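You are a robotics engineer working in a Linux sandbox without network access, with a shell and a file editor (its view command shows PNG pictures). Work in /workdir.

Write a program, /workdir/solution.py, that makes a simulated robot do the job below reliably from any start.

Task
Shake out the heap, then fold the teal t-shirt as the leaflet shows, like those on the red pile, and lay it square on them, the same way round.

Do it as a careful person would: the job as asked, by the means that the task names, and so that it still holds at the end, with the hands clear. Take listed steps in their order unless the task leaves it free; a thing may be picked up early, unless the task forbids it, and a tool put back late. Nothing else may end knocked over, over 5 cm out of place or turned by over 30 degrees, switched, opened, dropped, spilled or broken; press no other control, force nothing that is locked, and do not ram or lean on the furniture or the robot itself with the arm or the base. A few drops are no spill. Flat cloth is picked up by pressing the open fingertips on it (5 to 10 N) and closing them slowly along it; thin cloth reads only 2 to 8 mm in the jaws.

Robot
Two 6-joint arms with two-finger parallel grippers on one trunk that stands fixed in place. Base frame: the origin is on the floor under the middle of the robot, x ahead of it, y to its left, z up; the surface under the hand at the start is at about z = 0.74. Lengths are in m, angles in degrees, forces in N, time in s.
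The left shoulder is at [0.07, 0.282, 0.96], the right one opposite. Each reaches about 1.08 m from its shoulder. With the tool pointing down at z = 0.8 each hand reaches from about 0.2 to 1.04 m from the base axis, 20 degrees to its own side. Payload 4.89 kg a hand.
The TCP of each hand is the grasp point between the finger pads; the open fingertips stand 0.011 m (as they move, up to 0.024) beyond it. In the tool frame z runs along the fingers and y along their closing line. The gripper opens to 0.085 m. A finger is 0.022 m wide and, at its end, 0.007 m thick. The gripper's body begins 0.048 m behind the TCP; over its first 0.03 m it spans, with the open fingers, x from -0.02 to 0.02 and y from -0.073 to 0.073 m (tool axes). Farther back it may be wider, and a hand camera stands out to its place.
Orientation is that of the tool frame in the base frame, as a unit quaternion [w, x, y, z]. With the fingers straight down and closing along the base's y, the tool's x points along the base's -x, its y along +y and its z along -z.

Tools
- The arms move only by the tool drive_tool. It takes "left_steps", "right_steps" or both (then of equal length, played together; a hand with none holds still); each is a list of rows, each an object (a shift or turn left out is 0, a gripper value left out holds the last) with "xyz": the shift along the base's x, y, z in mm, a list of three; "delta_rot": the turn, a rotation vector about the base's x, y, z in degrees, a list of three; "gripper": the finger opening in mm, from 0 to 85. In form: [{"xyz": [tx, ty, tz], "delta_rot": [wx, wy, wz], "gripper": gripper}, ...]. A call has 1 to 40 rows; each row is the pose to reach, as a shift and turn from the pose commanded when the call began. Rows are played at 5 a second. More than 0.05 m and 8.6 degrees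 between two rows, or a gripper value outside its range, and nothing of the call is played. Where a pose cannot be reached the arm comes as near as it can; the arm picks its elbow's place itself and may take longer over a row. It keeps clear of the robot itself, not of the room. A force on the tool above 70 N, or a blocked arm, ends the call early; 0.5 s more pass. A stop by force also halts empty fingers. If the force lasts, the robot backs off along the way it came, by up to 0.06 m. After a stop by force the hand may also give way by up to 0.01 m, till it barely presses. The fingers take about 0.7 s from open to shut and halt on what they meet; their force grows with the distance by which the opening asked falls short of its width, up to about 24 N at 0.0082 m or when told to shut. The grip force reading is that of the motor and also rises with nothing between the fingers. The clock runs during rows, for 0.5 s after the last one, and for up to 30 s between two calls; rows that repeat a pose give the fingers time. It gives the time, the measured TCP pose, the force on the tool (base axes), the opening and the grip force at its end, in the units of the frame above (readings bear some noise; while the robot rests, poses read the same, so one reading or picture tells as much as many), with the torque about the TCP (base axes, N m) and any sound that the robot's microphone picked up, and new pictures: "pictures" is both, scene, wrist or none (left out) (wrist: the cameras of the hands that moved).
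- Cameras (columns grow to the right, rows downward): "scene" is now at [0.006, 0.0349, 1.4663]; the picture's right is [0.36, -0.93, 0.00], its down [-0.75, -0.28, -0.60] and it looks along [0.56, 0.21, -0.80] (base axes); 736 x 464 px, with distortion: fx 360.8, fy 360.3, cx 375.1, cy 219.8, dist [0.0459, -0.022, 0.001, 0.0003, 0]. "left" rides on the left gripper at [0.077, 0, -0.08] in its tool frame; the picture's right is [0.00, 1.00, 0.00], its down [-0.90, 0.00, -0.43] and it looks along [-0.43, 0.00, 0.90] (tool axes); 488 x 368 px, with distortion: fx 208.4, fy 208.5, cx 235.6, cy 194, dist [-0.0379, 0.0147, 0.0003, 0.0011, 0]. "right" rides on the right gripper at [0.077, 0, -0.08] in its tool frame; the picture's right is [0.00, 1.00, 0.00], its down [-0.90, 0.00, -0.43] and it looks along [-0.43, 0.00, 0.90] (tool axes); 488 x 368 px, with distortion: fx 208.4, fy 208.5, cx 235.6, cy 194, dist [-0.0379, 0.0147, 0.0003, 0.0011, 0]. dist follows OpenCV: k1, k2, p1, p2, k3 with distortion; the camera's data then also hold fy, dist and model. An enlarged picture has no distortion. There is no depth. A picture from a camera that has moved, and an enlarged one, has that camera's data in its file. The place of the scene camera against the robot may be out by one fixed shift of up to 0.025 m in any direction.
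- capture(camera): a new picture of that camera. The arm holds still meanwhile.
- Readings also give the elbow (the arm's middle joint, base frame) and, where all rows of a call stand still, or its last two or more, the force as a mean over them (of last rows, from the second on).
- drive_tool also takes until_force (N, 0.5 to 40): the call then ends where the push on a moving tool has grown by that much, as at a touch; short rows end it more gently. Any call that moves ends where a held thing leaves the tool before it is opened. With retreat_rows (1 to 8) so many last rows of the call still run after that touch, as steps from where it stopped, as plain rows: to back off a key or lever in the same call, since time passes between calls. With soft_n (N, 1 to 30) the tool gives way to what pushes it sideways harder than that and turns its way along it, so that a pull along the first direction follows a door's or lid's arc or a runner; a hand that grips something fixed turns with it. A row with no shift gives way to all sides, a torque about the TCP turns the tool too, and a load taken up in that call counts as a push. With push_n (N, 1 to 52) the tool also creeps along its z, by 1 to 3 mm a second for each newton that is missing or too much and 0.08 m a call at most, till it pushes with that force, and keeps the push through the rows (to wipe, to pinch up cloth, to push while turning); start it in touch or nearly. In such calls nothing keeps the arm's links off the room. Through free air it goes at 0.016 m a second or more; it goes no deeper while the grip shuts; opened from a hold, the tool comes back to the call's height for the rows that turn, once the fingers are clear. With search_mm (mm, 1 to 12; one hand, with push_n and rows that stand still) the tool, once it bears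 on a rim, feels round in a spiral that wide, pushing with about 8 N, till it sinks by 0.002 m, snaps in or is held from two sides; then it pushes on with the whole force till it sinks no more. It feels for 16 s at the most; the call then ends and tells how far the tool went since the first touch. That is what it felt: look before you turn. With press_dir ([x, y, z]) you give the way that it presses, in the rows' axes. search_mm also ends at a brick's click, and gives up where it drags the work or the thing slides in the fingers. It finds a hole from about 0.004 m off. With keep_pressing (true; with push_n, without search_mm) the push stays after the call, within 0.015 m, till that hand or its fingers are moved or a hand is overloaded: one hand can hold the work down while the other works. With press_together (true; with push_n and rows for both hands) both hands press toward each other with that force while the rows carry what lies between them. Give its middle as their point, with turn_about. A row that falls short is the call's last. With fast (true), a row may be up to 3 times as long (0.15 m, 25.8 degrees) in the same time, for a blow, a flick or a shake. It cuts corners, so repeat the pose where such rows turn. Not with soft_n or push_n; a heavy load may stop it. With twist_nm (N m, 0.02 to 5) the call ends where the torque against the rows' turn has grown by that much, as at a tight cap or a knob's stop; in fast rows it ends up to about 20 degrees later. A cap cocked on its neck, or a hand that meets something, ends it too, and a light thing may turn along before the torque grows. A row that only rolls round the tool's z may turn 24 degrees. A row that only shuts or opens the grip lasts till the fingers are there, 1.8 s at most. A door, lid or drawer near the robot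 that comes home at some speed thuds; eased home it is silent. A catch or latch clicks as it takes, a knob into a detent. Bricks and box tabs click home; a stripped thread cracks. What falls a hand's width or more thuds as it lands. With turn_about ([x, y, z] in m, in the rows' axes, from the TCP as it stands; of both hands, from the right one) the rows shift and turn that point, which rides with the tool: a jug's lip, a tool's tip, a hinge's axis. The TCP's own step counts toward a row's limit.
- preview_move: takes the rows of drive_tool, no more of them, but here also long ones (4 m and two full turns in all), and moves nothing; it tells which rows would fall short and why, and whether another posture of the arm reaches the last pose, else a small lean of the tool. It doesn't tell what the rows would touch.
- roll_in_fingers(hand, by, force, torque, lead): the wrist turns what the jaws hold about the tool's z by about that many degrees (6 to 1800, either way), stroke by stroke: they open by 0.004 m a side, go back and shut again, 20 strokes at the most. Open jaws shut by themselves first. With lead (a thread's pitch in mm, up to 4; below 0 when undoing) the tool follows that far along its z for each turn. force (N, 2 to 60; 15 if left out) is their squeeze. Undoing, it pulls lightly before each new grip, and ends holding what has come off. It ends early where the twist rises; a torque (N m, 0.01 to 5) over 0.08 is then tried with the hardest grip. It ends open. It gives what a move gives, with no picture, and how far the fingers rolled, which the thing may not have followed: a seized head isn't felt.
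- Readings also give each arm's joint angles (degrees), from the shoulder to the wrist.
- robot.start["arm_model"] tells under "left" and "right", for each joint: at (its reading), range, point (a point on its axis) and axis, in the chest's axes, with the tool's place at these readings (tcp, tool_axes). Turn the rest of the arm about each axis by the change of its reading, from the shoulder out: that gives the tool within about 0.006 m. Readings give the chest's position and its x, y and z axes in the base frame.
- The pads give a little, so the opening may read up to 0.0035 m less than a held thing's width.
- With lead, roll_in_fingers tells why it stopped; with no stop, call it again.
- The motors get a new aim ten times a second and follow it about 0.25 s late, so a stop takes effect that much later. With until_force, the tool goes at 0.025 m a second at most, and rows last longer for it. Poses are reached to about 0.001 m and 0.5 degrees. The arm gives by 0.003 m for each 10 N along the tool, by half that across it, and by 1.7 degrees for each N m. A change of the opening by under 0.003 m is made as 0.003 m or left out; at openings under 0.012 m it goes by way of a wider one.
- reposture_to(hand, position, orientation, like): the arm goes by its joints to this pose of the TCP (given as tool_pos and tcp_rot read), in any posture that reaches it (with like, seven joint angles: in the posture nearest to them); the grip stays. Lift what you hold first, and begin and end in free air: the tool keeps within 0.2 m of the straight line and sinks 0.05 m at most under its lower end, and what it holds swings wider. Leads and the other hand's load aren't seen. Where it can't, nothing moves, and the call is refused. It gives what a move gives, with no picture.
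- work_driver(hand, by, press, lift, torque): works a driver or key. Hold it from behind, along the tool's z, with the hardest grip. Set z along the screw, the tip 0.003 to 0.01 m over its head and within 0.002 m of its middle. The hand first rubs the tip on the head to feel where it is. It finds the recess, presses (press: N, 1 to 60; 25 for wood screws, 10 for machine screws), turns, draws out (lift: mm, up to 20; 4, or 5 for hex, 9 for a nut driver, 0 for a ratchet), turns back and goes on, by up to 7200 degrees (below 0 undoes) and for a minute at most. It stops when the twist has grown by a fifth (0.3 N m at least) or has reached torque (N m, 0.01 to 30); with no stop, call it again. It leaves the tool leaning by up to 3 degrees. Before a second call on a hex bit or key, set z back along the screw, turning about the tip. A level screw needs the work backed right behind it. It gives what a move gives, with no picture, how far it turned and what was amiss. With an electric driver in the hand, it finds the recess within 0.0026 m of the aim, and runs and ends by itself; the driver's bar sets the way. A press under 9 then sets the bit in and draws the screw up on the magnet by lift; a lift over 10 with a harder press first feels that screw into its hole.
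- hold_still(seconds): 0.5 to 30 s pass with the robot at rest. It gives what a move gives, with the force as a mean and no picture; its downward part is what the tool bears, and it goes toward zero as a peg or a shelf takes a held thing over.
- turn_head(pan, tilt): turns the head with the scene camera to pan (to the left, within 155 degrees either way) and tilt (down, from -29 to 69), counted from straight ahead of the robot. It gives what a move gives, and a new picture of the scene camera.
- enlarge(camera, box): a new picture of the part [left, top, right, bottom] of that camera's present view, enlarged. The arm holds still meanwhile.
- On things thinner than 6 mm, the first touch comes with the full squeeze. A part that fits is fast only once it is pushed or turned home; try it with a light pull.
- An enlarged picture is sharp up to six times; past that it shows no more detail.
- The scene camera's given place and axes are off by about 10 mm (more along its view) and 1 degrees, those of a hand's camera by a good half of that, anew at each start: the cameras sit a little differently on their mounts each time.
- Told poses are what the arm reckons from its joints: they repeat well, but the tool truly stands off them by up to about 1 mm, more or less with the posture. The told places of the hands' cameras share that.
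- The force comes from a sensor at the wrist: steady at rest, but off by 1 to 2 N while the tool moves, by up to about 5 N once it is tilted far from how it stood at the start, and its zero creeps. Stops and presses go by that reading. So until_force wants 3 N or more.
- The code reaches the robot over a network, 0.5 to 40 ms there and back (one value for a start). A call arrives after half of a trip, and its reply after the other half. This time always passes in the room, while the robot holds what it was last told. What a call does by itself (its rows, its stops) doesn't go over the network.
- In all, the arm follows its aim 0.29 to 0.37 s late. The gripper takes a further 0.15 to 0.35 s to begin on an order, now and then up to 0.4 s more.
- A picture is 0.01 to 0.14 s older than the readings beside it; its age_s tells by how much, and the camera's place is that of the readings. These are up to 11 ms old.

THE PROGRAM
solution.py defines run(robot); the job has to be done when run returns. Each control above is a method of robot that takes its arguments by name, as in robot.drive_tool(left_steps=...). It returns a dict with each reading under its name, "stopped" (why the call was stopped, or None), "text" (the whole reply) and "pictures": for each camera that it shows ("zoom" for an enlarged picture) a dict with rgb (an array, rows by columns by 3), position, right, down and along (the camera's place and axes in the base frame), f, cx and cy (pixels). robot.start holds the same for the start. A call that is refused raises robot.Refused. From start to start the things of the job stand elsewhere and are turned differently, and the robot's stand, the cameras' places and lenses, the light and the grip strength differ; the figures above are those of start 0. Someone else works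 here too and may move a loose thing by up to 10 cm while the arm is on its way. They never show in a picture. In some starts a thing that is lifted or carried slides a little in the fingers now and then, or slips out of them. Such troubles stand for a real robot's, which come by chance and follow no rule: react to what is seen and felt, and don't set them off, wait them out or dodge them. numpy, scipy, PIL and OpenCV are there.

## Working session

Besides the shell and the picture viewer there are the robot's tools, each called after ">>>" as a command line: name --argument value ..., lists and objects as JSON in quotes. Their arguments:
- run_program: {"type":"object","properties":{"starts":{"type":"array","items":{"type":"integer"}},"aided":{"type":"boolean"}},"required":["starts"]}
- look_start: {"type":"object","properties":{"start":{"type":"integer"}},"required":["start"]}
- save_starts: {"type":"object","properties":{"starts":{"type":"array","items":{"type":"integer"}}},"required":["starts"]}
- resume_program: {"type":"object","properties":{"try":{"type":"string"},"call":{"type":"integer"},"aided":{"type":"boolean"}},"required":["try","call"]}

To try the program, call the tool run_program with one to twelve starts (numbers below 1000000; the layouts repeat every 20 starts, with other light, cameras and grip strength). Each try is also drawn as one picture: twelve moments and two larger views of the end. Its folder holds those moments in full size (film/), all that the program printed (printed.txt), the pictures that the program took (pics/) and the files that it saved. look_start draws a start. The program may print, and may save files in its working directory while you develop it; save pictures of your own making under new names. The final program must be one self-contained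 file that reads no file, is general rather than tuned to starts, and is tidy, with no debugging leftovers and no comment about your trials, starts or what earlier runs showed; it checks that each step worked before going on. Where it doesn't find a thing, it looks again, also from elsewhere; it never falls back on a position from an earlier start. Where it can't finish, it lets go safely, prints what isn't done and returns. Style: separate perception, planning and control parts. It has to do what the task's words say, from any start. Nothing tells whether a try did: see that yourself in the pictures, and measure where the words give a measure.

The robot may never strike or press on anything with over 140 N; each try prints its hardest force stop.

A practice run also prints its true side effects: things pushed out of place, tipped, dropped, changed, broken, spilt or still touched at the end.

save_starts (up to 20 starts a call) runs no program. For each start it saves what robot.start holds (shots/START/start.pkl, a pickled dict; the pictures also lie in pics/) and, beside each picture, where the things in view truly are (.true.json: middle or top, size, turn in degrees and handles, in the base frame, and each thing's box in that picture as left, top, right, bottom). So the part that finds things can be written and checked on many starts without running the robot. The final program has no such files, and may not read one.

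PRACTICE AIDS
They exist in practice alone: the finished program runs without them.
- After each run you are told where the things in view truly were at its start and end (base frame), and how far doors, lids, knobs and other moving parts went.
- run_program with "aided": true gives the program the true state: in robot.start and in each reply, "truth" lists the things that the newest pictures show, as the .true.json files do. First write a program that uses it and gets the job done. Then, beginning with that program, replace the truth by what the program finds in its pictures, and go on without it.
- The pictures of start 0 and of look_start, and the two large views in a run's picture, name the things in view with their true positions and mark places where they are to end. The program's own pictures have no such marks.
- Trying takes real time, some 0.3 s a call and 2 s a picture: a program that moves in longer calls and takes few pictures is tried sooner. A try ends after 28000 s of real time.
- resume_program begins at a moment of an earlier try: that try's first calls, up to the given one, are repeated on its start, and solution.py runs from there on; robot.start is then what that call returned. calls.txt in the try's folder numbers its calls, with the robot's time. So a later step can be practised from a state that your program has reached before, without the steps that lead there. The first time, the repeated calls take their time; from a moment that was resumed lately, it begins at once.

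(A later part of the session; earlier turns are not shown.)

```bash
cd /workdir; cat src/c_*.py
```

```text
# ---------------------------------------------------------------- perception: things on the table

# The t-shirt's pattern: u from the hem to the collar, v to the left.
HALF_PATTERN = {"hem": (0.0, 0.166), "armpit": (0.259, 0.166), "cuff": (0.247, 0.207),
                "tip": (0.335, 0.26), "shoulder": (0.41, 0.135), "neck": (0.448, 0.055),
                "nape": (0.433, 0.025)}
FOLD_V = 0.089  # half the width of the folded shirt
PACKET_SIZE = (0.218, 0.183)  # the length and width of a folded shirt on the pile
MOST_OFF, MOST_OUT = 0.016, 0.009  # just within what the leaflet allows for the edges and for sticking out
FLAT_TOP, PACKET_TOP, PILE_HEIGHT = 0.003, 0.02, 0.042  # heights over the table
LEAFLET_DEPTH, LEAFLET_HEIGHT = 0.14, 0.265  # from its front foot to its ridge
# The wall behind the table and the shelf on it, with a margin: (before the table's far edge, height).
WALL_PROFILE = [(0.04, TABLE_Z), (0.04, 1.39), (0.23, 1.47), (0.23, 1.9)]


def pattern(folded=()):
    """The outline's corners by (name, side), with the sides in `folded` (+1 left, -1 right) turned in."""
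    def half(side):
        points = dict(HALF_PATTERN)
        if side in folded:
            points = {"hem": (0.0, FOLD_V), "armpit": (0.259, FOLD_V), "shoulder": (0.43, FOLD_V),
                      "neck": points["neck"], "nape": points["nape"]}
        return [((name, side), np.array([u, side * v])) for name, (u, v) in points.items()]

    return dict(half(-1) + half(1)[::-1])


def resample(polygon, step=0.003):
    ring = np.vstack([polygon, polygon[:1]])
    run = np.r_[0, np.cumsum(np.linalg.norm(np.diff(ring, axis=0), axis=1))]
    at = np.arange(0, run[-1], step)
    return np.c_[np.interp(at, run, ring[:, 0]), np.interp(at, run, ring[:, 1])]


def area_of(polygon):
    return cv2.contourArea(np.asarray(polygon, np.float32))


def smooth_rgb(view):
    return [channel.astype(float) for channel in cv2.split(cv2.GaussianBlur(view.rgb, (0, 0), 0.8))]


def teal_mask(view):
    r, g, b = smooth_rgb(view)
    bluish = (g > 1.12 * r + 3) & (b > 0.95 * r) & (b < 1.25 * g)
    if not bluish.any():
        return bluish
    return bluish & (b < 1.13 * np.percentile(b[bluish] / g[bluish], 40) * g + 2)


def red_mask(view):
    r, g, b = smooth_rgb(view)
    return (r > 1.6 * g + 4) & (b > 0.62 * g) & (r > 1.5 * b)


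def blobs(view, mask, z, least_area):
    """The outlines of a mask's patches on the level plane z, largest first."""
    mask = ndimage.binary_opening(mask, iterations=1)
    contours = cv2.findContours(mask.astype(np.uint8), cv2.RETR_EXTERNAL, cv2.CHAIN_APPROX_NONE)[0]
    outlines = [view.on_plane(c[:, 0], z) for c in contours
                if len(c) > 20 and (view.rays(c[:, 0])[:, 2] < -0.15).all()]
    outlines = sorted((o for o in outlines if area_of(o) > least_area), key=area_of, reverse=True)
    return [resample(o) for o in outlines]


def print_share(view):
    """The share of the largest teal patch in a picture that is white print."""
    labels, count = ndimage.label(ndimage.binary_opening(teal_mask(view)))
    if not count:
        return 0.0
    patch = ndimage.binary_fill_holes(labels == 1 + np.argmax(np.bincount(labels.ravel())[1:]))
    inside = ndimage.binary_erosion(patch, iterations=6)
    if not inside.any():
        return 0.0
    r, g, b = smooth_rgb(view)
    dimmest = np.minimum(np.minimum(r, g), b)
    white = inside & (dimmest > 1.8 * np.median(dimmest[inside]) + 12) & (dimmest > 0.62 * np.maximum(r, g))
    return white.sum() / inside.sum()


class TopView:
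    """A picture redrawn on a grid over the plane of the table."""
    step = 0.004
    xs, ys = np.arange(0.08, 1.2, step), np.arange(-1.0, 0.9, step)

    def __init__(self, view):
        self.grid = np.stack(np.meshgrid(self.xs, self.ys, indexing="ij"), -1)
        top = view.sample(cv2.GaussianBlur(view.rgb, (0, 0), 0.7), self.grid, 0.0) + 4
        r, g, b = np.moveaxis(top, 2, 0)
        self.colour = np.dstack([np.log(top.mean(2)), 3 * np.log(r / b), 5 * np.log(r / g)])
        self.cloth = ndimage.binary_dilation((g > 1.05 * r) & (g > 0.9 * b) | (r > 1.6 * g), iterations=5)

    def edge(self, axis, along, search):
        """The first long straight step in colour on a search along x (axis 0) or y (axis 1)."""
        values, others = (self.xs, self.ys) if axis == 0 else (self.ys, self.xs)
        change = np.linalg.norm(np.roll(self.colour, 2, axis) - np.roll(self.colour, -2, axis), axis=2)
        change = np.ma.masked_array(change, self.cloth).swapaxes(0, axis)
        profile = np.ma.median(change[:, slice(*np.searchsorted(others, along))], axis=1).filled(0)
        order = np.arange(*np.searchsorted(values, sorted(search)))[::1 if search[0] < search[1] else -1]
        first = np.argmax(profile[order] > 0.5 * min(profile[order].max(), 0.7))
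        return values[order[first + np.argmax(profile[order[first:first + 3]])]]


@dataclass
class Table:
    near: float
    far: float
    left: float
    width: float = 1.2

    def margin(self, xy):
        """How far points lie inside the table's edges."""
        x, y = np.asarray(xy, float)[..., 0], np.asarray(xy, float)[..., 1]
        return np.min([x - self.near, self.far - x, self.left - y, y - self.left + self.width], axis=0)


def find_table(view):
    top = TopView(view)
    near = top.edge(0, (-0.3, 0.3), (0.5, 0.1))
    far = top.edge(0, (0.0, 0.35), (near + 0.45, 1.18))
    return Table(near, far, top.edge(1, (near + 0.1, far - 0.05), (0.3, 0.88)))


def find_leaflet(view, table):
    """The outline of the part of the table that the pale leaflet covers or hides."""
    top = TopView(view)
    x, y = top.grid[..., 0], top.grid[..., 1]
    searched = (table.margin(top.grid) > 0.02) & (x > table.near + 0.2) & (y > -0.6)
    wood = np.median(top.colour[searched & ~top.cloth, 1])
    pale = searched & (top.colour[..., 1] < wood - 0.5) & (top.colour[..., 2] > -0.4)
    labels, count = ndimage.label(ndimage.binary_opening(pale, iterations=2))
    sizes = np.bincount(labels[x > table.near + 0.45], minlength=count + 1)[1:]
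    if not count or sizes.max() * top.step ** 2 < 0.01:
        return np.zeros((0, 2))
    points = top.grid[labels == 1 + np.argmax(sizes)]
    return resample(points[spatial.ConvexHull(points).vertices], 0.01)


@dataclass
class Scene:
    """The table, and the outlines of what stands on it besides the shirt."""
    table: Table
    leaflet: np.ndarray
    pile: np.ndarray

    @cached_property
    def leaflet_face(self):
        """Points on the leaflet's front, which leans back from its foot."""
        if len(self.leaflet) < 3:
            return np.array([[self.table.far + 1, 0, 0]])
        left, right = (self.leaflet[np.argmin(self.leaflet @ [1, slant])] for slant in (-0.5, 0.5))
        slope = at_height(LEAFLET_DEPTH * left_of(unit(right - left)), LEAFLET_HEIGHT)
        return np.array([at_height(foot, TABLE_Z) + share * slope
                         for foot in np.linspace(left, right, 22) for share in np.linspace(0, 1, 12)])

    @cached_property
    def obstacles(self):
        """Points on what stands higher than the pile: the leaflet, the wall and its shelf."""
        profile = np.vstack([np.linspace(a, b, 16) for a, b in zip(WALL_PROFILE, WALL_PROFILE[1:])])
        wall = [(self.table.far - before, y, z) for before, z in profile for y in np.arange(-0.9, 0.9, 0.04)]
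        return np.vstack([self.leaflet_face, wall])

    def left_of_things(self, pile_gap, leaflet_gap):
        """The y from which on the table is free by these gaps."""
        return max(self.pile[:, 1].max() + pile_gap, self.leaflet[:, 1].max(initial=-1.0) + leaflet_gap)


def find_pile(view, table):
    found = [o for o in blobs(view, red_mask(view), TABLE_Z + 0.02, 0.001) if table.margin(o.mean(0)) > 0.02]
    return found[0] if found else None


def find_shirt(view, scene, z):
    """The outline of the largest teal patch on the table that is not printed on the leaflet, or None."""
    found = [o for o in blobs(view, teal_mask(view), z, 0.004)
             if scene.table.margin(o.mean(0)) > -0.02 and outside(scene.leaflet, o.mean(0)) > 0]
    return found[0] if found else None


@dataclass
class Fit:
    """The pattern laid over an outline: as a whole (frame) and corner by corner."""
    outline: np.ndarray
    frame: Frame
    corners: dict
    misfit: float  # the gap between outline and rigid pattern that 97 % of the body stays under
    tucked: list   # the sides, not yet folded in, whose sleeve does not lie spread out

    def half_width(self, side):
        """How far the body's edge lies from the middle line, below the sleeve."""
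        u, v = self.frame.local(self.outline).T
        return np.median(side * v[(u > 0.05) & (u < 0.2) & (side * v > 0)])

    def ends(self):
        """Where along the shirt the middle of its hem and the points of its collar lie."""
        u, v = self.frame.local(self.outline).T
        return np.median(u[(u < 0.1) & (np.abs(v) < 0.04)]), u.max()


def rigid_fit(source, target):
    a, b = source - source.mean(0), target - target.mean(0)
    angle = math.degrees(math.atan2((a[:, 0] * b[:, 1] - a[:, 1] * b[:, 0]).sum(), (a * b).sum()))
    return Frame(target.mean(0) - Frame(np.zeros(2), angle).world(source.mean(0)), angle)


def fit_pattern(outline, folded, angles):
    """Fits the pattern with these sides folded to an outline, trying each of the given headings."""
    shape = pattern(folded)
    corners = np.array(list(shape.values()))
    model = resample(corners)
    model_tree, outline_tree = spatial.cKDTree(model), spatial.cKDTree(outline)
    best = None
    for angle in angles:
        frame = Frame(outline.mean(0) - Frame(np.zeros(2), angle).world(model.mean(0)), angle)
        for _ in range(25):
            gap_out, to_model = model_tree.query(frame.local(outline))
            gap_in, to_outline = outline_tree.query(frame.world(model))
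            gaps = np.r_[gap_out, gap_in]
            close = gaps < max(0.004, 3 * np.median(gaps))
            frame = rigid_fit(np.vstack([model[to_model], model])[close],
                              np.vstack([outline, outline[to_outline]])[close])
        score = np.minimum(gaps, 0.03).mean()
        if best is None or score < best[0]:
            best = (score, frame, gaps)
    _, frame, gaps = best
    u, v = np.vstack([frame.local(outline), model]).T
    sleeves = (u > 0.2) & (np.abs(v) > 0.14) & ~np.isin(np.sign(v), folded)
    bent = bend_to_outline(frame.world(corners), outline)
    tucked = [side for side in (1, -1) if gaps[sleeves & (side * v > 0)].max(initial=0) > 0.03]
    return Fit(outline, frame, dict(zip(shape, bent)), np.percentile(gaps[~sleeves], 97), tucked)


def bend_to_outline(rigid, outline):
    """Lets a polygon's corners give way until its sides lie on the outline."""
    count = len(rigid)
    following = (np.arange(count) + 1) % count
    sides = np.kron(np.eye(count)[following] - np.eye(count), np.eye(2))
    corners, rows = rigid, np.arange(len(outline))
    for reach in (0.03, 0.02, 0.012, 0.008, 0.008):
        edges = corners[following] - corners
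        share = np.clip(((outline[:, None] - corners) * edges).sum(2) / (edges ** 2).sum(1), 0, 1)
        gaps = np.linalg.norm(corners + share[..., None] * edges - outline[:, None], axis=2)
        k = gaps.argmin(1)
        normals = edges[k][:, ::-1] * [1, -1] / np.linalg.norm(edges[k], axis=1)[:, None]
        weight = (gaps[rows, k] < reach)[:, None]
        data = np.zeros((len(outline), count, 2))
        data[rows, k] = normals * (1 - share[rows, k])[:, None]
        data[rows, following[k]] = normals * share[rows, k][:, None]
        matrix = np.vstack([data.reshape(len(outline), -1) * weight, 0.3 * sides, 0.02 * np.eye(2 * count)])
        wanted = np.r_[(normals * outline * weight).sum(1), 0.3 * sides @ rigid.ravel(), 0.02 * rigid.ravel()]
        corners = np.linalg.lstsq(matrix, wanted, rcond=None)[0].reshape(-1, 2)
    return corners


def find_hem(outline):
    """The frame of a hem that lies free, with both side seams square to it, or None."""
    polygon = cv2.approxPolyDP(outline.astype(np.float32), 0.014, True)[:, 0].astype(float)
    for start, end in zip(polygon, np.roll(polygon, -1, axis=0)):
        if not 0.2 < np.linalg.norm(end - start) < 0.37:
            continue
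        middle = (start + end) / 2
        inward = left_of(end - start) * np.sign(left_of(end - start) @ (outline.mean(0) - middle))
        frame = Frame(middle, azimuth(inward))
        u, v = frame.local(outline).T
        along = (np.abs(u) < 0.03) & (np.abs(v) < 0.1)
        slope, offset = np.polyfit(v[along], u[along], 1)
        frame = Frame(frame.world([offset, 0]), frame.angle - math.degrees(math.atan(slope)))
        u, v = frame.local(outline).T
        seams = [v[(u > 0.045) & (u < 0.14) & (side * v > 0)] for side in (1, -1)]
        if u.min() < -0.025 or min(map(len, seams)) < 20 or max(map(np.std, seams)) > 0.008:
            continue
        left, right = map(np.median, seams)
        if abs(left - right - 2 * HALF_PATTERN["hem"][1]) < 0.035:
            return Frame(frame.world([0, (left + right) / 2]), frame.angle)
    return None


def is_stitched(view, outline):
    """For each point of an outline, whether a faint line runs just inside it, as a hem's stitches do."""
    edge = ndimage.gaussian_filter1d(outline, 3, axis=0, mode="wrap")
    along = np.roll(edge, -3, axis=0) - np.roll(edge, 3, axis=0)
    inward = along[:, ::-1] * [-1, 1] / np.linalg.norm(along, axis=1)[:, None]
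    inward *= np.sign(cv2.contourArea(edge.astype(np.float32), True))
    points = edge[:, None] + np.arange(0.004, 0.025, 0.001)[:, None] * inward[:, None]
    green = view.sample(view.rgb[..., 1], points, FLAT_TOP) + 1
    green = ndimage.gaussian_filter(green, (2.5, 0.7), mode=("wrap", "nearest"))
    contrast = (np.minimum(green[:, :-8], green[:, 8:]) / green[:, 4:-4] - 1).max(1)
    return (contrast > 0.022) & (contrast < 0.1)


def find_hem_corner(view, outline):
    """A large square corner with stitches along one side, as a frame that heads along those, or None."""
    stitched = is_stitched(view, outline)
    bulge = np.linalg.norm(2 * outline - np.roll(outline, 20, axis=0) - np.roll(outline, -20, axis=0), axis=1)
    best = (0.3, None)
    for k in np.flatnonzero(bulge == ndimage.maximum_filter1d(bulge, 41, mode="wrap")):
        arms = [(k + way * np.arange(8, 48)) % len(outline) for way in (-1, 1)]
        sides = np.array([outline[arm[-1]] - outline[arm[0]] for arm in arms])
        lengths = np.linalg.norm(sides, axis=1)
        square = abs(sides[0] @ sides[1]) < 0.5 * lengths.prod()
        if lengths.min() < 0.1 or not square or outside(outline, outline[k] + 0.2 * sides.sum(0)) > 0:
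            continue
        seen = [stitched[arm[:28]].mean() for arm in arms]
        if np.ptp(seen) > best[0]:
            best = (np.ptp(seen), Frame(outline[k], azimuth(sides[np.argmax(seen)])))
    return best[1]


@dataclass
class Box:
    """A folded shirt's rectangle; its frame lies in the middle and heads for the collar."""
    frame: Frame
    length: float
    width: float

    def beyond(self, points):
        """How far the farthest of some points lies outside the rectangle."""
        return (np.abs(self.frame.local(points)) - [self.length / 2, self.width / 2]).max()

    def corners(self):
        return self.frame.world(np.array([[1, 1], [1, -1], [-1, -1], [-1, 1]]) * [self.length / 2, self.width / 2])


def fit_box(outline, angle):
    """The rectangle whose sides lie on an outline's, with a heading near the given one."""
    def sides_at(trial):
        frame = Frame(outline.mean(0), trial)
        uv = frame.local(outline)
        off, half = uv - middle_of(uv), np.ptp(uv, axis=0) / 2
        middle = np.abs(off) < 0.7 * half
        groups = [uv[middle[:, 1] & (off[:, 0] < 0), 0], uv[middle[:, 0] & (off[:, 1] < 0), 1],
                  uv[middle[:, 0] & (off[:, 1] > 0), 1]]
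        if min(len(g) for g in groups) < 3:
            return math.inf, frame, (*uv.min(0), *uv.max(0)[::-1])
        rough = sum(np.abs(g - np.median(g)).sum() for g in groups) / sum(len(g) for g in groups)
        return rough, frame, (*(np.median(g) for g in groups), np.percentile(uv[:, 0], 98))

    _, frame, (back, right, left, front) = min((sides_at(angle + d) for d in np.arange(-25, 25.1, 0.5)),
                                               key=lambda found: found[0])
    middle = frame.world([(back + front) / 2, (right + left) / 2])
    return Box(Frame(middle, frame.angle), front - back, left - right)


def mean_box(boxes):
    return Box(mean_frame([box.frame for box in boxes]), *np.mean([(box.length, box.width) for box in boxes], 0))


def collar_heading(outline):
    """Of a folded shirt's four sides, the collar's is the one that is scalloped."""
    angle = cv2.minAreaRect(outline.astype(np.float32))[2]

    def scallop(trial):
        uv = Frame(outline.mean(0), trial).local(outline)
        uv = uv - middle_of(uv)
        front = uv[uv[:, 0] > 0]
        return front[:, 0].max() - np.median(front[np.abs(front[:, 1]) < 0.025, 0]) + 0.2 * np.ptp(uv[:, 0])

    return wrap(max((angle + 90 * k for k in range(4)), key=scallop))


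@dataclass
class Collar:
    """A folded shirt's collar in the pile's frame: v of its two points, u of their tips and of the nape."""
    left: float
    right: float
    front: float
    nape: float

    def is_open(self, least_span, most_aside):
        return self.left - self.right > least_span and abs(self.left + self.right) / 2 < most_aside


def find_collar(outlines, pile):
    across, found = np.arange(-0.1, 0.1, 0.002), []
    for outline in outlines:
        u, v = pile.frame.local(outline).T
        edge = np.array([u[np.abs(v - at) < 0.002].max(initial=0.0) for at in across])
        merit = 1.5 * edge - ndimage.grey_opening(edge, size=17)
        points = [across[np.argmax(merit - (np.abs(side * across - 0.043) > 0.036))] for side in (1, -1)]
        found.append([*points, edge.max(), edge[np.abs(across) < 0.03].min()])
    return Collar(*np.mean(found, 0))


def crease_share(view, packet):
    """The share of a packet's top that lies in dark creases, short of where a flat hem ends."""
    uv = np.stack(np.meshgrid(np.arange(0.025, 0.16, 0.001) - packet.length / 2,
                              np.arange(0.02, packet.width - 0.02, 0.001) - packet.width / 2), -1)
    green = ndimage.gaussian_filter(view.sample(view.rgb[..., 1], packet.frame.world(uv), PACKET_TOP), 1.0)
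    return np.mean(green < 0.75 * ndimage.grey_closing(green, size=15))


def hanging_depth(view, left, right):
    """How deep the shirt reaches below two points by which it hangs."""
    labels, count = ndimage.label(ndimage.binary_opening(teal_mask(view), iterations=2))
    if not count:
        return math.inf
    rays = view.rays(np.argwhere(labels == 1 + np.argmax(np.bincount(labels.ravel())[1:]))[::5, ::-1])
    normal = np.cross(left - right, UP)
    points = view.position + rays * ((left - view.position) @ normal / (rays @ normal))[:, None]
    return left[2] - points[:, 2].min()


def flaws(view, outlines, pile):
    """What is amiss with the shirt on the pile, from its outlines in several views and the last of these."""
    boxes = [fit_box(outline, pile.frame.angle) for outline in outlines]
    packet = mean_box(boxes)
    out = np.mean([box.beyond(outline) for box, outline in zip(boxes, outlines)])
    off = np.abs(pile.frame.turn_back(packet.corners() - pile.corners())).max()
    bare = sum(map(area_of, blobs(view, red_mask(view), TABLE_Z + PILE_HEIGHT, 0.0)))
    collar = find_collar(outlines, pile)
    checks = {
        "its print does not show": print_share(view) < 0.04,
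        "it is off the pile's edges": off > MOST_OFF or bare > 0.001,
        "its size is not the pile's": max(abs(packet.length - pile.length),
                                            abs(packet.width - pile.width)) > MOST_OFF - 0.002,
        "a part sticks out": out > MOST_OUT,
        "its collar is not open in the middle": not collar.is_open(0.07, 0.012),
        "its collar is turned under": collar.front - collar.nape > 0.026,
    }
    return [flaw for flaw, found in checks.items() if found]
```

```bash
cd /workdir; cat src/d_*.py
```

```text
# ---------------------------------------------------------------- planning: what the arms can do

SIDE = {"left": 1, "right": -1}
ARM_BASE = {hand: np.array([0.06, 0.42 * side]) for hand, side in SIDE.items()}
SHOULDER_Z = 0.96
HAND_CAMERA = np.array([0.077, 0.0, -0.08])  # in the tool frame
LEAST_STRETCH, FULL_STRETCH = 0.156, 0.806
ARM_CLEARANCE = 0.072  # from the middle of the wrist's links to an obstacle
HOVER = 0.08
REST = {hand: Pose(np.array([0.55, 0.29 * side, 1.2]), attitude()) for hand, side in SIDE.items()}
ASIDE = {hand: Pose(np.array([0.35, 0.7 * side, 1.2]), attitude()) for hand, side in SIDE.items()}
SHOW_FINGERS = [((0.62, 0.36, 0.91), (0.38, -0.30, 0.91)), ((0.38, 0.34, 0.91), (0.36, -0.08, 0.91)),
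                ((0.56, 0.34, 1.12), (0.60, 0.05, 0.91))]


def other(hand):
    return HANDS[1 - HANDS.index(hand)]


def over(xy, height):
    return at_height(xy, TABLE_Z + height)


def together(steps):
    """Turns a list of {hand: pose} into one way for each hand."""
    return {hand: [step[hand] for step in steps] for hand in steps[0]}


def wrist_links(hand, pose):
    """The middles of an arm's last links, from the fourth joint on, and the heading of its plane."""
    along = pose.rot.apply([0, 0, 1])
    wrist = pose.tcp - 0.242 * along
    reach = wrist[:2] - ARM_BASE[hand]
    out = heading(azimuth(reach) + SIDE[hand] * math.degrees(math.asin(min(1.0, 0.134 / np.hypot(*reach)))))
    fourth = wrist - 0.1 * unit(np.cross(along, at_height(left_of(out), 0)))
    aside = SIDE[hand] * at_height(left_of(out), 0)
    return np.array([fourth, fourth + 0.09 * aside, fourth + 0.15 * aside, wrist, pose.tcp - 0.12 * along]), out


def stretch(hand, pose):
    """How far an arm has to stretch between its second and fourth joints for a pose."""
    links, out = wrist_links(hand, pose)
    return math.hypot((links[0, :2] - ARM_BASE[hand]) @ out, links[0, 2] - SHOULDER_Z)


def clearance(hand, pose, obstacle):
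    return spatial.distance.cdist(wrist_links(hand, pose)[0], obstacle).min(initial=math.inf)


def within_reach(hand, pose, obstacle):
    """The same fingertips, with the wrist leant as little as the arm's reach and the room for it take."""
    directions = (azimuth(ARM_BASE[hand] - pose.tip[:2]), 180, 135, 90)
    for lean, toward in itertools.product(range(0, 61, 2), directions):
        leant = replace(pose, rot=attitude(0, lean, toward) * attitude().inv() * pose.rot)
        if stretch(hand, leant) < FULL_STRETCH and clearance(hand, leant, obstacle) > ARM_CLEARANCE:
            return leant
    raise Spoiled("a place was out of reach")


def way_to_rest(hand, pose, rest):
    """Up and away, unwinding the wrist the way it was wound."""
    yaw = wrap(azimuth(pose.rot.apply([-1, 0, 0])), azimuth(pose.tip[:2] - ARM_BASE[hand]))
    between = at_height(0.7 * pose.tip + 0.3 * rest.tip, max(1.03, pose.tip[2]))
    return [Pose(between, attitude(yaw / 2)), rest]


def showing_pose(hand, spot, eye):
    """Shut fingers at a spot, turned so that the head camera sees their tips from the side."""
    ray = spot - eye
    steep = math.degrees(math.atan2(np.hypot(*ray[:2]), -ray[2]))
    return Pose(spot, attitude(azimuth(ray) - 90 * SIDE[hand], max(0.0, 60 - steep), azimuth(ray)), 0)


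def viewing_pose(spot, yaw):
    """The hand camera right above a spot and looking down on it."""
    rot = attitude(yaw, 14, yaw)
    return Pose(at_height(spot, 1.13) - rot.apply(HAND_CAMERA - TIP * UP), rot, 85)


@dataclass
class Grasp:
    """A pinch at the cloth's edge: a point of the edge, the way out of the cloth, and the jaws."""
    edge: np.ndarray
    outward: np.ndarray
    about: float = 0.0  # of the two yaws that shut the jaws along `outward`, the one nearer to this
    width: float = 0.030
    rim: float = 0.006  # cloth left under the outer fingertip

    @property
    def yaw(self):
        return wrap(azimuth(self.outward) - 90, self.about, 180)

    @property
    def spot(self):
        return self.edge - self.outward * (self.rim + self.width / 2)

    @property
    def held(self):
        """The point of the cloth that comes under the inner fingertip."""
        return self.edge - self.outward * (self.rim + self.width)

    def pose(self, height):
        return Pose(over(self.spot, height), attitude(self.yaw), self.width * 1000)

    def is_free(self, hand, scene, tried):
        """Whether the hand can get at the spot, and has not just failed there."""
        return (LEAST_STRETCH < stretch(hand, self.pose(0)) < FULL_STRETCH and scene.table.margin(self.edge) > 0
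                and clearance(hand, self.pose(0), scene.obstacles) > ARM_CLEARANCE - 0.015
                and outside(scene.leaflet, self.spot) > 0.07 and outside(scene.pile, self.spot) > 0.025
                and all(np.linalg.norm(self.spot - spot) > 0.02 for spot in tried))


# ---------------------------------------------------------------- planning: shaking out

SHIRT_LENGTH = HALF_PATTERN["neck"][0]
SHIRT_DIAGONAL = 0.53
HEM_HOLD = 0.14
HEM_DEPTH = SHIRT_LENGTH - 0.02  # how deep the shirt hangs from its hem
DRAG = 0.04
LAY_STROKE = (0.014, 0.01)  # the fingertips' heights at the start and the end of a stroke


def corner_grasp(hand, outline, merit, scene, tried, yaw=0):
    """A pinch at the point of an outline with the most merit that the hand can get at, or None."""
    for tip in outline[np.argsort(-merit)[:len(outline) // 2]]:
        nearby = outline[np.linalg.norm(outline - tip, axis=1) < 0.04].mean(0)
        if np.linalg.norm(tip - nearby) < 0.002 or outside(outline, nearby) > 0:
            continue
        grasp = Grasp(tip, unit(tip - nearby), azimuth(tip - ARM_BASE[hand]) / 2 - SIDE[hand] * yaw, 0.036, 0.010)
        if grasp.is_free(hand, scene, tried):
            return grasp
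    return None


def far_end(hand, outline, point, scene, tried):
    return corner_grasp(hand, outline, np.linalg.norm(outline - point[:2], axis=1), scene, tried)


def two_corners(outline, scene, tried):
    """Pinches at the corner that stands out farthest from the robot and at the end opposite it, or None."""
    aside = outline[:, 1] - middle_of(outline)[1]
    merit = outline[:, 0] + 0.5 * np.abs(aside)
    hand = "left" if aside[np.argmax(merit)] > 0 else "right"
    first = corner_grasp(hand, outline, merit, scene, tried)
    second = first and far_end(other(hand), outline, first.edge, scene, tried)
    if not second or (first.spot - second.spot)[1] * SIDE[hand] < 0.15:
        return None
    return {hand: first, other(hand): second}


def hem_corners(outline, corner, scene, tried):
    """Pinches at a corner of the hem and at where the hem must end, or None."""
    ends = sorted(corner.world([[0, 0], [2 * HALF_PATTERN["hem"][1] + 0.02, 0]]), key=lambda xy: -xy[1])
    grasps = {hand: corner_grasp(hand, outline, -np.linalg.norm(outline - end, axis=1), scene, tried, 60)
              for hand, end in zip(HANDS, ends)}
    if all(grasps.values()):
        gap = grasps["left"].spot - grasps["right"].spot
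        if gap[1] > 0.05 and 0.2 < np.linalg.norm(gap) < 0.34:
            return grasps
    return None


def sleeve_ends(outline, angle, scene, tried):
    """Pinches at the two sides of the chest of a roughly spread shirt with this heading, or None."""
    along = outline @ heading(angle)
    below = along < along.max() - 0.13
    grasps = {hand: corner_grasp(hand, outline, side * outline[:, 1] - below, scene, tried)
              for hand, side in SIDE.items()}
    return grasps if all(grasps.values()) and grasps["left"].spot[1] - grasps["right"].spot[1] > 0.2 else None


def hem_grasps(hem, apart):
    """Two pinches on a hem, `apart` to either side of its middle, with the hand cameras outward."""
    across = left_of(heading(wrap(hem.angle, 0, 180)))
    return {hand: Grasp(hem.origin + side * apart * across, -heading(hem.angle), -90 * side)
            for hand, side in SIDE.items()}


def spread_line(scene):
    """The y at which the spread shirt lies clear of the pile and the leaflet."""
    return min(max(scene.left_of_things(0.285, 0.25), 0.05), scene.table.left - 0.28)


def near_end(scene):
    """The x at which the spread shirt begins."""
    return max(scene.table.near + 0.035, 0.29)


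def hem_line(scene, onward):
    """The x at which the hem is let go after a lay away from the robot (onward 1) or toward it (-1)."""
    if onward > 0:
        ridge = scene.leaflet_face[np.argmax(scene.leaflet_face @ [0, 1, 1])]
        nearest = max(scene.table.near, 0.2) + HEM_DEPTH + DRAG
        return max(nearest, min(near_end(scene) + HEM_DEPTH, ridge[0] - 0.07))
    base_x, base_y = ARM_BASE["left"]
    clear_of_base = base_x + math.sqrt(max(0.0, 0.27 ** 2 - (base_y - spread_line(scene) - HEM_HOLD) ** 2))
    return max(near_end(scene) + 0.02, clear_of_base + 0.045)


def trail_way(scene):
    """Lifts the shirt by one point, then lays it down in a long trail across the table."""
    x = max(scene.table.near + 0.24, 0.45)
    end = min(max(scene.left_of_things(0.04, -1.0), -0.14) + SHIRT_DIAGONAL + 0.03, scene.table.left - 0.07)
    return [Pose(over((x, end - back * SHIRT_DIAGONAL), rise * SHIRT_DIAGONAL + 0.03), attitude())
            for back, rise in ((0.96, 1.05), (0.94, 0.9), (0.47, 0.37), (0.0, 0.0))]


def curtain(x, y, height, span, yaw):
    """Both hands side by side, `span` apart; each is turned outward by `yaw`."""
    return {hand: Pose(over((x, y + side * span / 2), height), attitude(-yaw * side)) for hand, side in SIDE.items()}


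def lay_steps(start, end, y, depth, span, yaw):
    """Lets cloth that hangs `depth` deep touch down at x = start and draws it out to x = end."""
    return [curtain(start + share * (end - start), y, rise * depth + 0.022, span, yaw)
            for share, rise in ((0.0, 1.02), (0.14, 0.87), (0.55, 0.38), (0.93, 0.02), (1.0, 0.0))]


def hem_lay_ways(x, onward, span, scene):
    """Rests the sleeves on the shirt's back first, so that they come on top when it is laid on its front."""
    y, end = spread_line(scene), hem_line(scene, onward)
    back = [curtain(x + onward * ahead, y, rise * HEM_DEPTH + 0.022, span, 90)
            for ahead, rise in ((0.14, 1.02), (-0.14, 0.4), (-0.16, 0.75))]
    return together(back), together(lay_steps(end - onward * (HEM_DEPTH + DRAG), end, y, HEM_DEPTH, span, 90))


def stroke_way(start, end, yaw, heights):
    """Shut fingers pass just over the cloth, which lays down whatever stands up."""
    places = [(start, 0.06), (start, heights[0]), (end, heights[1]), (end + 0.01 * unit(end - start), 0.07)]
    return [Pose(over(xy, height), attitude(yaw), 0) for xy, height in places]


def hem_stroke_ways(hem, apart, heights):
    """Strokes outward over a hem that has been let go, which unroll it; its frame heads into the cloth."""
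    return {hand: stroke_way(grasp.edge - 0.085 * grasp.outward, grasp.edge + 0.005 * grasp.outward, grasp.yaw, heights)
            for hand, grasp in hem_grasps(hem, apart).items()}


# ---------------------------------------------------------------- planning: folding

HEM_FLAP, COLLAR_PART = 0.209, 0.239  # the shirt's length to either side of the last fold
HEM_APART = 0.074
# The way of a fold as shares of its travel, of the flap's width (for the height) and of the wrist's lean.
FOLD_ARC = [(0.15, 0.3, 0.0), (0.35, 0.62, 0.2), (0.5, 0.75, 0.45), (0.7, 0.6, 0.7), (0.88, 0.3, 0.9), (1.0, 0.0, 1.0)]
FOLDING_Y = 0.10  # both hands reach the left side of a shirt that lies no farther left
SLEEVE_STROKE, CUFF_STROKE = (0.011, 0.009), (0.018, 0.014)  # before and after a side is folded in
HEM_STROKES = [(0.033, 0.025), (0.03, 0.021)]


def right_side(angle):
    """The side (+1 its left, -1 its right) that a shirt with this heading has on the robot's right."""
    return -1 if abs(wrap(angle)) < 90 else 1


def folding_shift(shirt, scene):
    """How to draw the shirt once its right side is folded in, or None.

    That brings the other side into both hands' reach, and unrolls a sleeve that lies tucked under it.
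    """
    x, y = shirt.frame.world([SHIRT_LENGTH / 2, 0])
    goal = max(scene.left_of_things(0.13, 0.182), FOLDING_Y - (0.16 if shirt.tucked else 0.04))
    if y < max(goal + 0.02, goal if shirt.tucked else FOLDING_Y):
        return None
    return np.array([min(0.0, near_end(scene) + SHIRT_LENGTH / 2 - x), goal - y])


@dataclass
class Flap:
    """A pinched part of the shirt and the line that it is folded over."""
    grasp: Grasp
    line: Frame  # heads across the fold line, the way the flap goes
    short: float  # what the bend and the pinch take up
    lean: float
    height: float

    def mirrored(self, xy):
        return self.line.world(self.line.local(xy) * [-1, 1])

    @property
    def outward(self):
        return self.mirrored(self.grasp.edge + self.grasp.outward) - self.mirrored(self.grasp.edge)

    @property
    def turn(self):
        return wrap(azimuth(self.outward) - azimuth(self.grasp.outward), 0, 180)

    def way(self):
        """Over the fold line in an arc; the jaws turn to the mirror image of their line."""
        radius = -self.line.local(self.grasp.held)[0]
        travel = self.line.turn([2 * radius - self.short, 0])
        return [Pose(over(self.grasp.spot + travel * share, rise * radius + self.height * share),
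                     attitude(self.grasp.yaw + self.turn * share, self.lean * tilt, azimuth(self.outward)), 0)
                for share, rise, tilt in FOLD_ARC]

    def stroke(self, heights):
        edge = self.mirrored(self.grasp.edge)
        return stroke_way(edge - 0.07 * self.outward, edge + 0.005 * self.outward, self.grasp.yaw + self.turn, heights)


def sleeve_frame(shirt, side):
    """Lies on the armhole and heads along the sleeve's middle line."""
    return Frame(shirt.frame.world([0.34, 0.15 * side]), shirt.frame.angle + 113 * side)


def sleeve_stroke_way(shirt, side):
    """A stroke outward over a sleeve, which turns back a cuff that lies folded over."""
    sleeve = sleeve_frame(shirt, side)
    return stroke_way(*sleeve.world([[-0.02, 0], [0.11, 0]]), wrap(sleeve.angle - 90, 0, 180), SLEEVE_STROKE)


def cuff_grasp(shirt, side):
    """A pinch where the outline crosses the sleeve's middle line."""
    sleeve = sleeve_frame(shirt, side)
    out, aside = sleeve.local(shirt.outline).T
    k = np.argmin(np.abs(aside) + (out < -0.05))
    along = unit(np.subtract(*shirt.outline.take([k + 8, k - 8], axis=0, mode="wrap")))
    return Grasp(shirt.outline[k], left_of(along) * np.sign(left_of(along) @ heading(sleeve.angle)))


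def slack_in(shirt):
    """How much narrower than its pattern the spread shirt lies; the side folds draw that out again."""
    return max(0.0, 2 * HALF_PATTERN["hem"][1] - shirt.half_width(1) - shirt.half_width(-1))


def side_fold_line(shirt, side, second, slack):
    """The first line is measured from the shirt's middle, the second from the first fold."""
    v = 2 * FOLD_V - shirt.half_width(-side) - 0.45 * slack if second else FOLD_V - 0.25 * slack
    return Frame(shirt.frame.world([0, side * v]), shirt.frame.angle - 90 * side)


def side_flaps(shirt, side, line):
    """The cuff's and the hem corner's flap by hand; the hand on that side takes the farther one."""
    corner = shirt.corners["hem", side] + shirt.frame.turn([0.016, 0])
    sleeve = Flap(cuff_grasp(shirt, side), line, 0.014, 25, 0.02)
    hem = Flap(Grasp(corner, shirt.frame.turn([0, side])), line, 0.006, 15, 0.02)
    own = "left" if shirt.frame.turn([0, side])[1] > 0 else "right"
    sleeve_hand = own if sleeve.grasp.edge[0] > hem.grasp.edge[0] else other(own)
    return {sleeve_hand: sleeve, other(sleeve_hand): hem}


def hem_fold_line(strip):
    return Frame(strip.frame.world([strip.ends()[1] - COLLAR_PART, 0]), strip.frame.angle)


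def hem_flaps(strip):
    middle = strip.frame.local((strip.corners["hem", 1] + strip.corners["hem", -1]) / 2)[1]
    hem = Frame(strip.frame.world([strip.ends()[0], middle]), strip.frame.angle)
    return {hand: Flap(grasp, hem_fold_line(strip), 0.004, 8, 0.026)
            for hand, grasp in hem_grasps(hem, HEM_APART).items()}


def release_way(pose, onward):
    """Strokes on over the tab that was held, so that it falls flat."""
    return [pose.moved(at_height(reach * onward, rise))
            for reach, rise in ((0.02, 0.006), (0.045, 0.016), (0.045, 0.06))]


# ---------------------------------------------------------------- planning: turning over

TWIST_LAG, TWIST_BACK = 13.0, 10.0  # how far a packet lags behind the fingers that turn it, and its top twists
SCOOP_LEAN, SCOOP_SKEW, SCOOP_OPENING = 54.0, 15.0, 0.042
SCOOP_INSIDE = (-0.005, -0.001, 0.003, 0.006)  # the lower fingertip's way in under the packet's edge
SCOOP_U = 0.16  # from the packet's folded end
LAY_HEIGHT, LAY_SKEW = 0.02, 10.0  # how the fingers stand over the pile at the end of the lay
LAY_END, LAY_START = 0.11, 0.095  # from the pile's middle back to its folded end, and to the hands' first place
# How far ahead of its place the packet is laid, and where the wrists lean; the best first.
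LAY_CHOICES = list(itertools.product((0.0, 0.01, 0.025, 0.045), (75, 65, 55, 45)))
BODY_MARGIN = 0.018  # the room that work on the pile must leave toward the robot's own body


def turning_angle(y):
    """The packet's heading at which both wrists are farthest from their limits."""
    return 180.5 + 115 * y


def turning_place(scene):
    """Where the packet has room on both sides, with its collar toward the robot."""
    y = max(scene.left_of_things(0.245, 0.16), 0.03)
    return Frame(np.array([max(0.555, scene.table.near + 0.2), y]), turning_angle(y))


def swing_way(start, goal):
    """Open fingers turn the packet beyond the goal, since it lags, and then back, which untwists its top."""
    turn, shift = wrap(goal.angle - start.angle, 90), goal.origin - start.origin
    beyond, back = (np.clip(turn / 30, -1, 1) * angle for angle in (TWIST_LAG, TWIST_BACK))
    shares = np.linspace(0, 1, 2 + int(max(abs(turn + beyond) / 8, np.linalg.norm(shift) / 0.015)))
    steps = [(share, share * (turn + beyond)) for share in shares]
    steps += [(1, turn + beyond - share * back) for share in (0, 0.5, 1, 1)]
    return [Pose(over(start.origin + share * shift, 0.002), attitude(40 - turn / 2 + yaw), 85) for share, yaw in steps]


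def is_placed(packet, scene):
    goal = turning_place(scene)
    return abs(wrap(goal.angle - packet.frame.angle)) < 8 and np.linalg.norm(goal.origin - packet.frame.origin) < 0.025


def side_hold(frame, hand, u, v, height, roll, toward):
    """Fingers that point in from a packet's side and are rolled about themselves: 0 before the turn, 180 after."""
    side = SIDE[hand]
    return Pose(over(frame.world([u, side * v]), height),
                attitude(frame.angle - side * (180 - roll), SCOOP_LEAN, frame.angle + side * toward), 0)


@dataclass
class Scoop:
    """A grip on a packet's side by its faces: the lower finger slides under it along the table."""
    packet: Box
    hand: str

    @property
    def frame(self):
        """Lies on the folded end and heads away from the collar."""
        return Frame(self.packet.frame.world([-self.packet.length / 2, 0]), wrap(self.packet.frame.angle - 180))

    def pose(self, inside, height, opening=SCOOP_OPENING):
        """The pose with the lower fingertip `inside` the edge and `height` over the table."""
        side, middle = SIDE[self.hand], self.packet.frame
        skew = SCOOP_SKEW + side * wrap(turning_angle(middle.origin[1]) - middle.angle)
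        edge = side_hold(self.frame, self.hand, -SCOOP_U, self.packet.width / 2, height, skew, 90 + skew)
        inward = at_height(-heading(self.frame.angle + side * (90 + skew)), 0)
        up = inward * math.cos(math.radians(SCOOP_LEAN)) + UP * math.sin(math.radians(SCOOP_LEAN))
        shorter = edge.rot.apply([0, 0, 0.013 * (opening / 0.085) ** 2.2])
        return edge.moved(inward * inside + up * (opening / 2 + 0.007) + shorter, opening * 1000)

    def approach(self):
        angle, side = self.frame.angle, SIDE[self.hand]
        halfway = attitude(angle - 90 * side, SCOOP_LEAN / 2, angle + 90 * side)
        return [replace(self.pose(-0.03, 0.16), rot=halfway), self.pose(-0.015, 0.06)]

    def way_in(self, floor):
        return [self.pose(inside, floor) for inside in SCOOP_INSIDE]


@dataclass
class Hold:
    """The packet between both hands: half their distance, and how deep it hangs from them."""
    half: float
    depth: float

    def poses(self, frame, u, height, roll, toward):
        return {hand: side_hold(frame, hand, u, self.half, height, roll, toward) for hand in HANDS}

    def lift(self, frame):
        """Raises the collar end until the packet hangs."""
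        d, skew = self.depth + 0.01, SCOOP_SKEW
        steps = [(-0.88 * d, 0.38 * d, skew + 15, 90 + 0.8 * skew), (-0.66 * d, 0.75 * d, skew + 35, 90 + 0.5 * skew),
                 (-0.46 * d, 1.05 * d, 70, 90), (-0.46 * d, d + PILE_HEIGHT + 0.05, 90, 90)]
        return together([self.poses(frame, *step) for step in steps])

    def touching(self, frame, toward, above=0.0):
        """The folded end hangs down on the pile's."""
        return self.poses(frame, -LAY_START, PILE_HEIGHT + self.depth - 0.005 + above, 185, toward)

    def carry_and_lay(self, pile, ahead, toward):
        """The way to over the pile, and the way on which the packet rolls down toward the pile's collar."""
        place = Frame(pile.world([ahead, 0]), pile.angle)
        beside = Frame(place.origin + [0.12, 0.16], pile.angle)
        end = self.depth - LAY_END
        steps = [(0.027 - LAY_START, PILE_HEIGHT + self.depth - 0.025, 180, toward + 3),
                 (end - 0.022, PILE_HEIGHT + LAY_HEIGHT + 0.025, 180 - LAY_SKEW, 90 - LAY_SKEW),
                 (end, PILE_HEIGHT + LAY_HEIGHT, 180 - LAY_SKEW, 90 - LAY_SKEW)]
        return (together([self.touching(frame, toward, 0.02) for frame in (beside, place)]),
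                together([self.touching(place, toward), *(self.poses(place, *step) for step in steps)]))


# ---------------------------------------------------------------- planning: tidying on the pile

COLLAR_GOAL = Collar(0.047, -0.047, 0.109, 0.095)
# Where the front is drawn: along the pile, at what height over it, and by what shares sideways and ahead.
SMOOTHING = [(0.078, 0.013, 1.1, 1.0), (0.025, 0.017, 0.6, 0.0)]
PAT_HEIGHT, PUSH_HEIGHT, CLEAR_HEIGHT = 0.008, 0.009, 0.058  # over the pile
PUSH_V, PUSH_PLAY = 0.062, 0.005  # where the fingers press, and how far they go before the packet follows
LEAST_LENGTH = 0.212  # of a smooth packet on the pile
# Where the wrists lean, from the pile's heading, and how far back the patting goes; the best first.
TOUCH_LEANS, PAT_REARS = (90, 75, 60, 45), (-0.09, -0.07, -0.04)


def touch_way(pile, hand, toward, places, height):
    """Shut fingers come down on the first of some (u, v) on the hand's side, go along them and rise."""
    steps = [(places[0], CLEAR_HEIGHT), *((place, height) for place in places for _ in range(2)),
             (places[-1], CLEAR_HEIGHT)]
    return [side_hold(pile.frame, hand, u, v, PILE_HEIGHT + rise, 90 + toward, toward) for (u, v), rise in steps]


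def spread_box(packet):
    """The rectangle that a packet will fill once its gathered front is drawn out."""
    length = max(packet.length, LEAST_LENGTH)
    return Box(Frame(packet.frame.world([(length - packet.length) / 2, 0]), packet.frame.angle), length, packet.width)


def needs_pushing(pile, packet):
    packet = spread_box(packet)
    return np.abs(pile.frame.turn_back(replace(packet, frame=pile.frame).corners() - packet.corners())).max() > 0.007


def pushing_ways(pile, packet, toward):
    """Presses on both sides of the packet and slides it, as a whole, into line with the pile."""
    ways = {}
    for hand, side in SIDE.items():
        goal = np.array([0.0, side * PUSH_V])
        start = pile.frame.local(spread_box(packet).frame.world(goal))
        end = goal + PUSH_PLAY * np.clip((goal - start) / 0.003, -1, 1)
        ways[hand] = touch_way(pile, hand, toward, [start * [1, side], end * [1, side]], PUSH_HEIGHT)
    return ways


def needs_smoothing(collar):
    return not collar.is_open(0.083, 0.008) or collar.front < COLLAR_GOAL.front - 0.007


def smoothing_ways(pile, collar, toward):
    """Fingertips on the shoulders, then on the chest, draw the collar's points to their places."""
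    ahead = np.clip(COLLAR_GOAL.front - collar.front, 0.0, 0.012)
    ways = {hand: [] for hand in HANDS}
    for hand, side in SIDE.items():
        point, goal = side * getattr(collar, hand), side * getattr(COLLAR_GOAL, hand)
        v, aside = np.clip(point + 0.015, 0.04, 0.07), np.clip(goal - point, -0.025, 0.025)
        for u, height, sideways, onward in SMOOTHING:
            ways[hand] += touch_way(pile, hand, toward, [(u, v), (u + onward * ahead, v + sideways * aside)], height)
    return ways


def patting_ways(pile, rear, toward):
    """Presses the rolls out of the folds, from the middle outward; `toward` holds for the pats nearest the robot."""
    ways = {hand: [] for hand in HANDS}
    spots = [(u, v) for v in (0.025, 0.07) for u in np.linspace(rear, 0.06, 4)] + [(0.09, 0.045)]
    for hand, (u, v) in itertools.product(HANDS, spots):
        ways[hand] += touch_way(pile, hand, np.interp(u, (-0.04, 0.06), (toward, 90)), [(u, v)], PAT_HEIGHT)
    return ways
```

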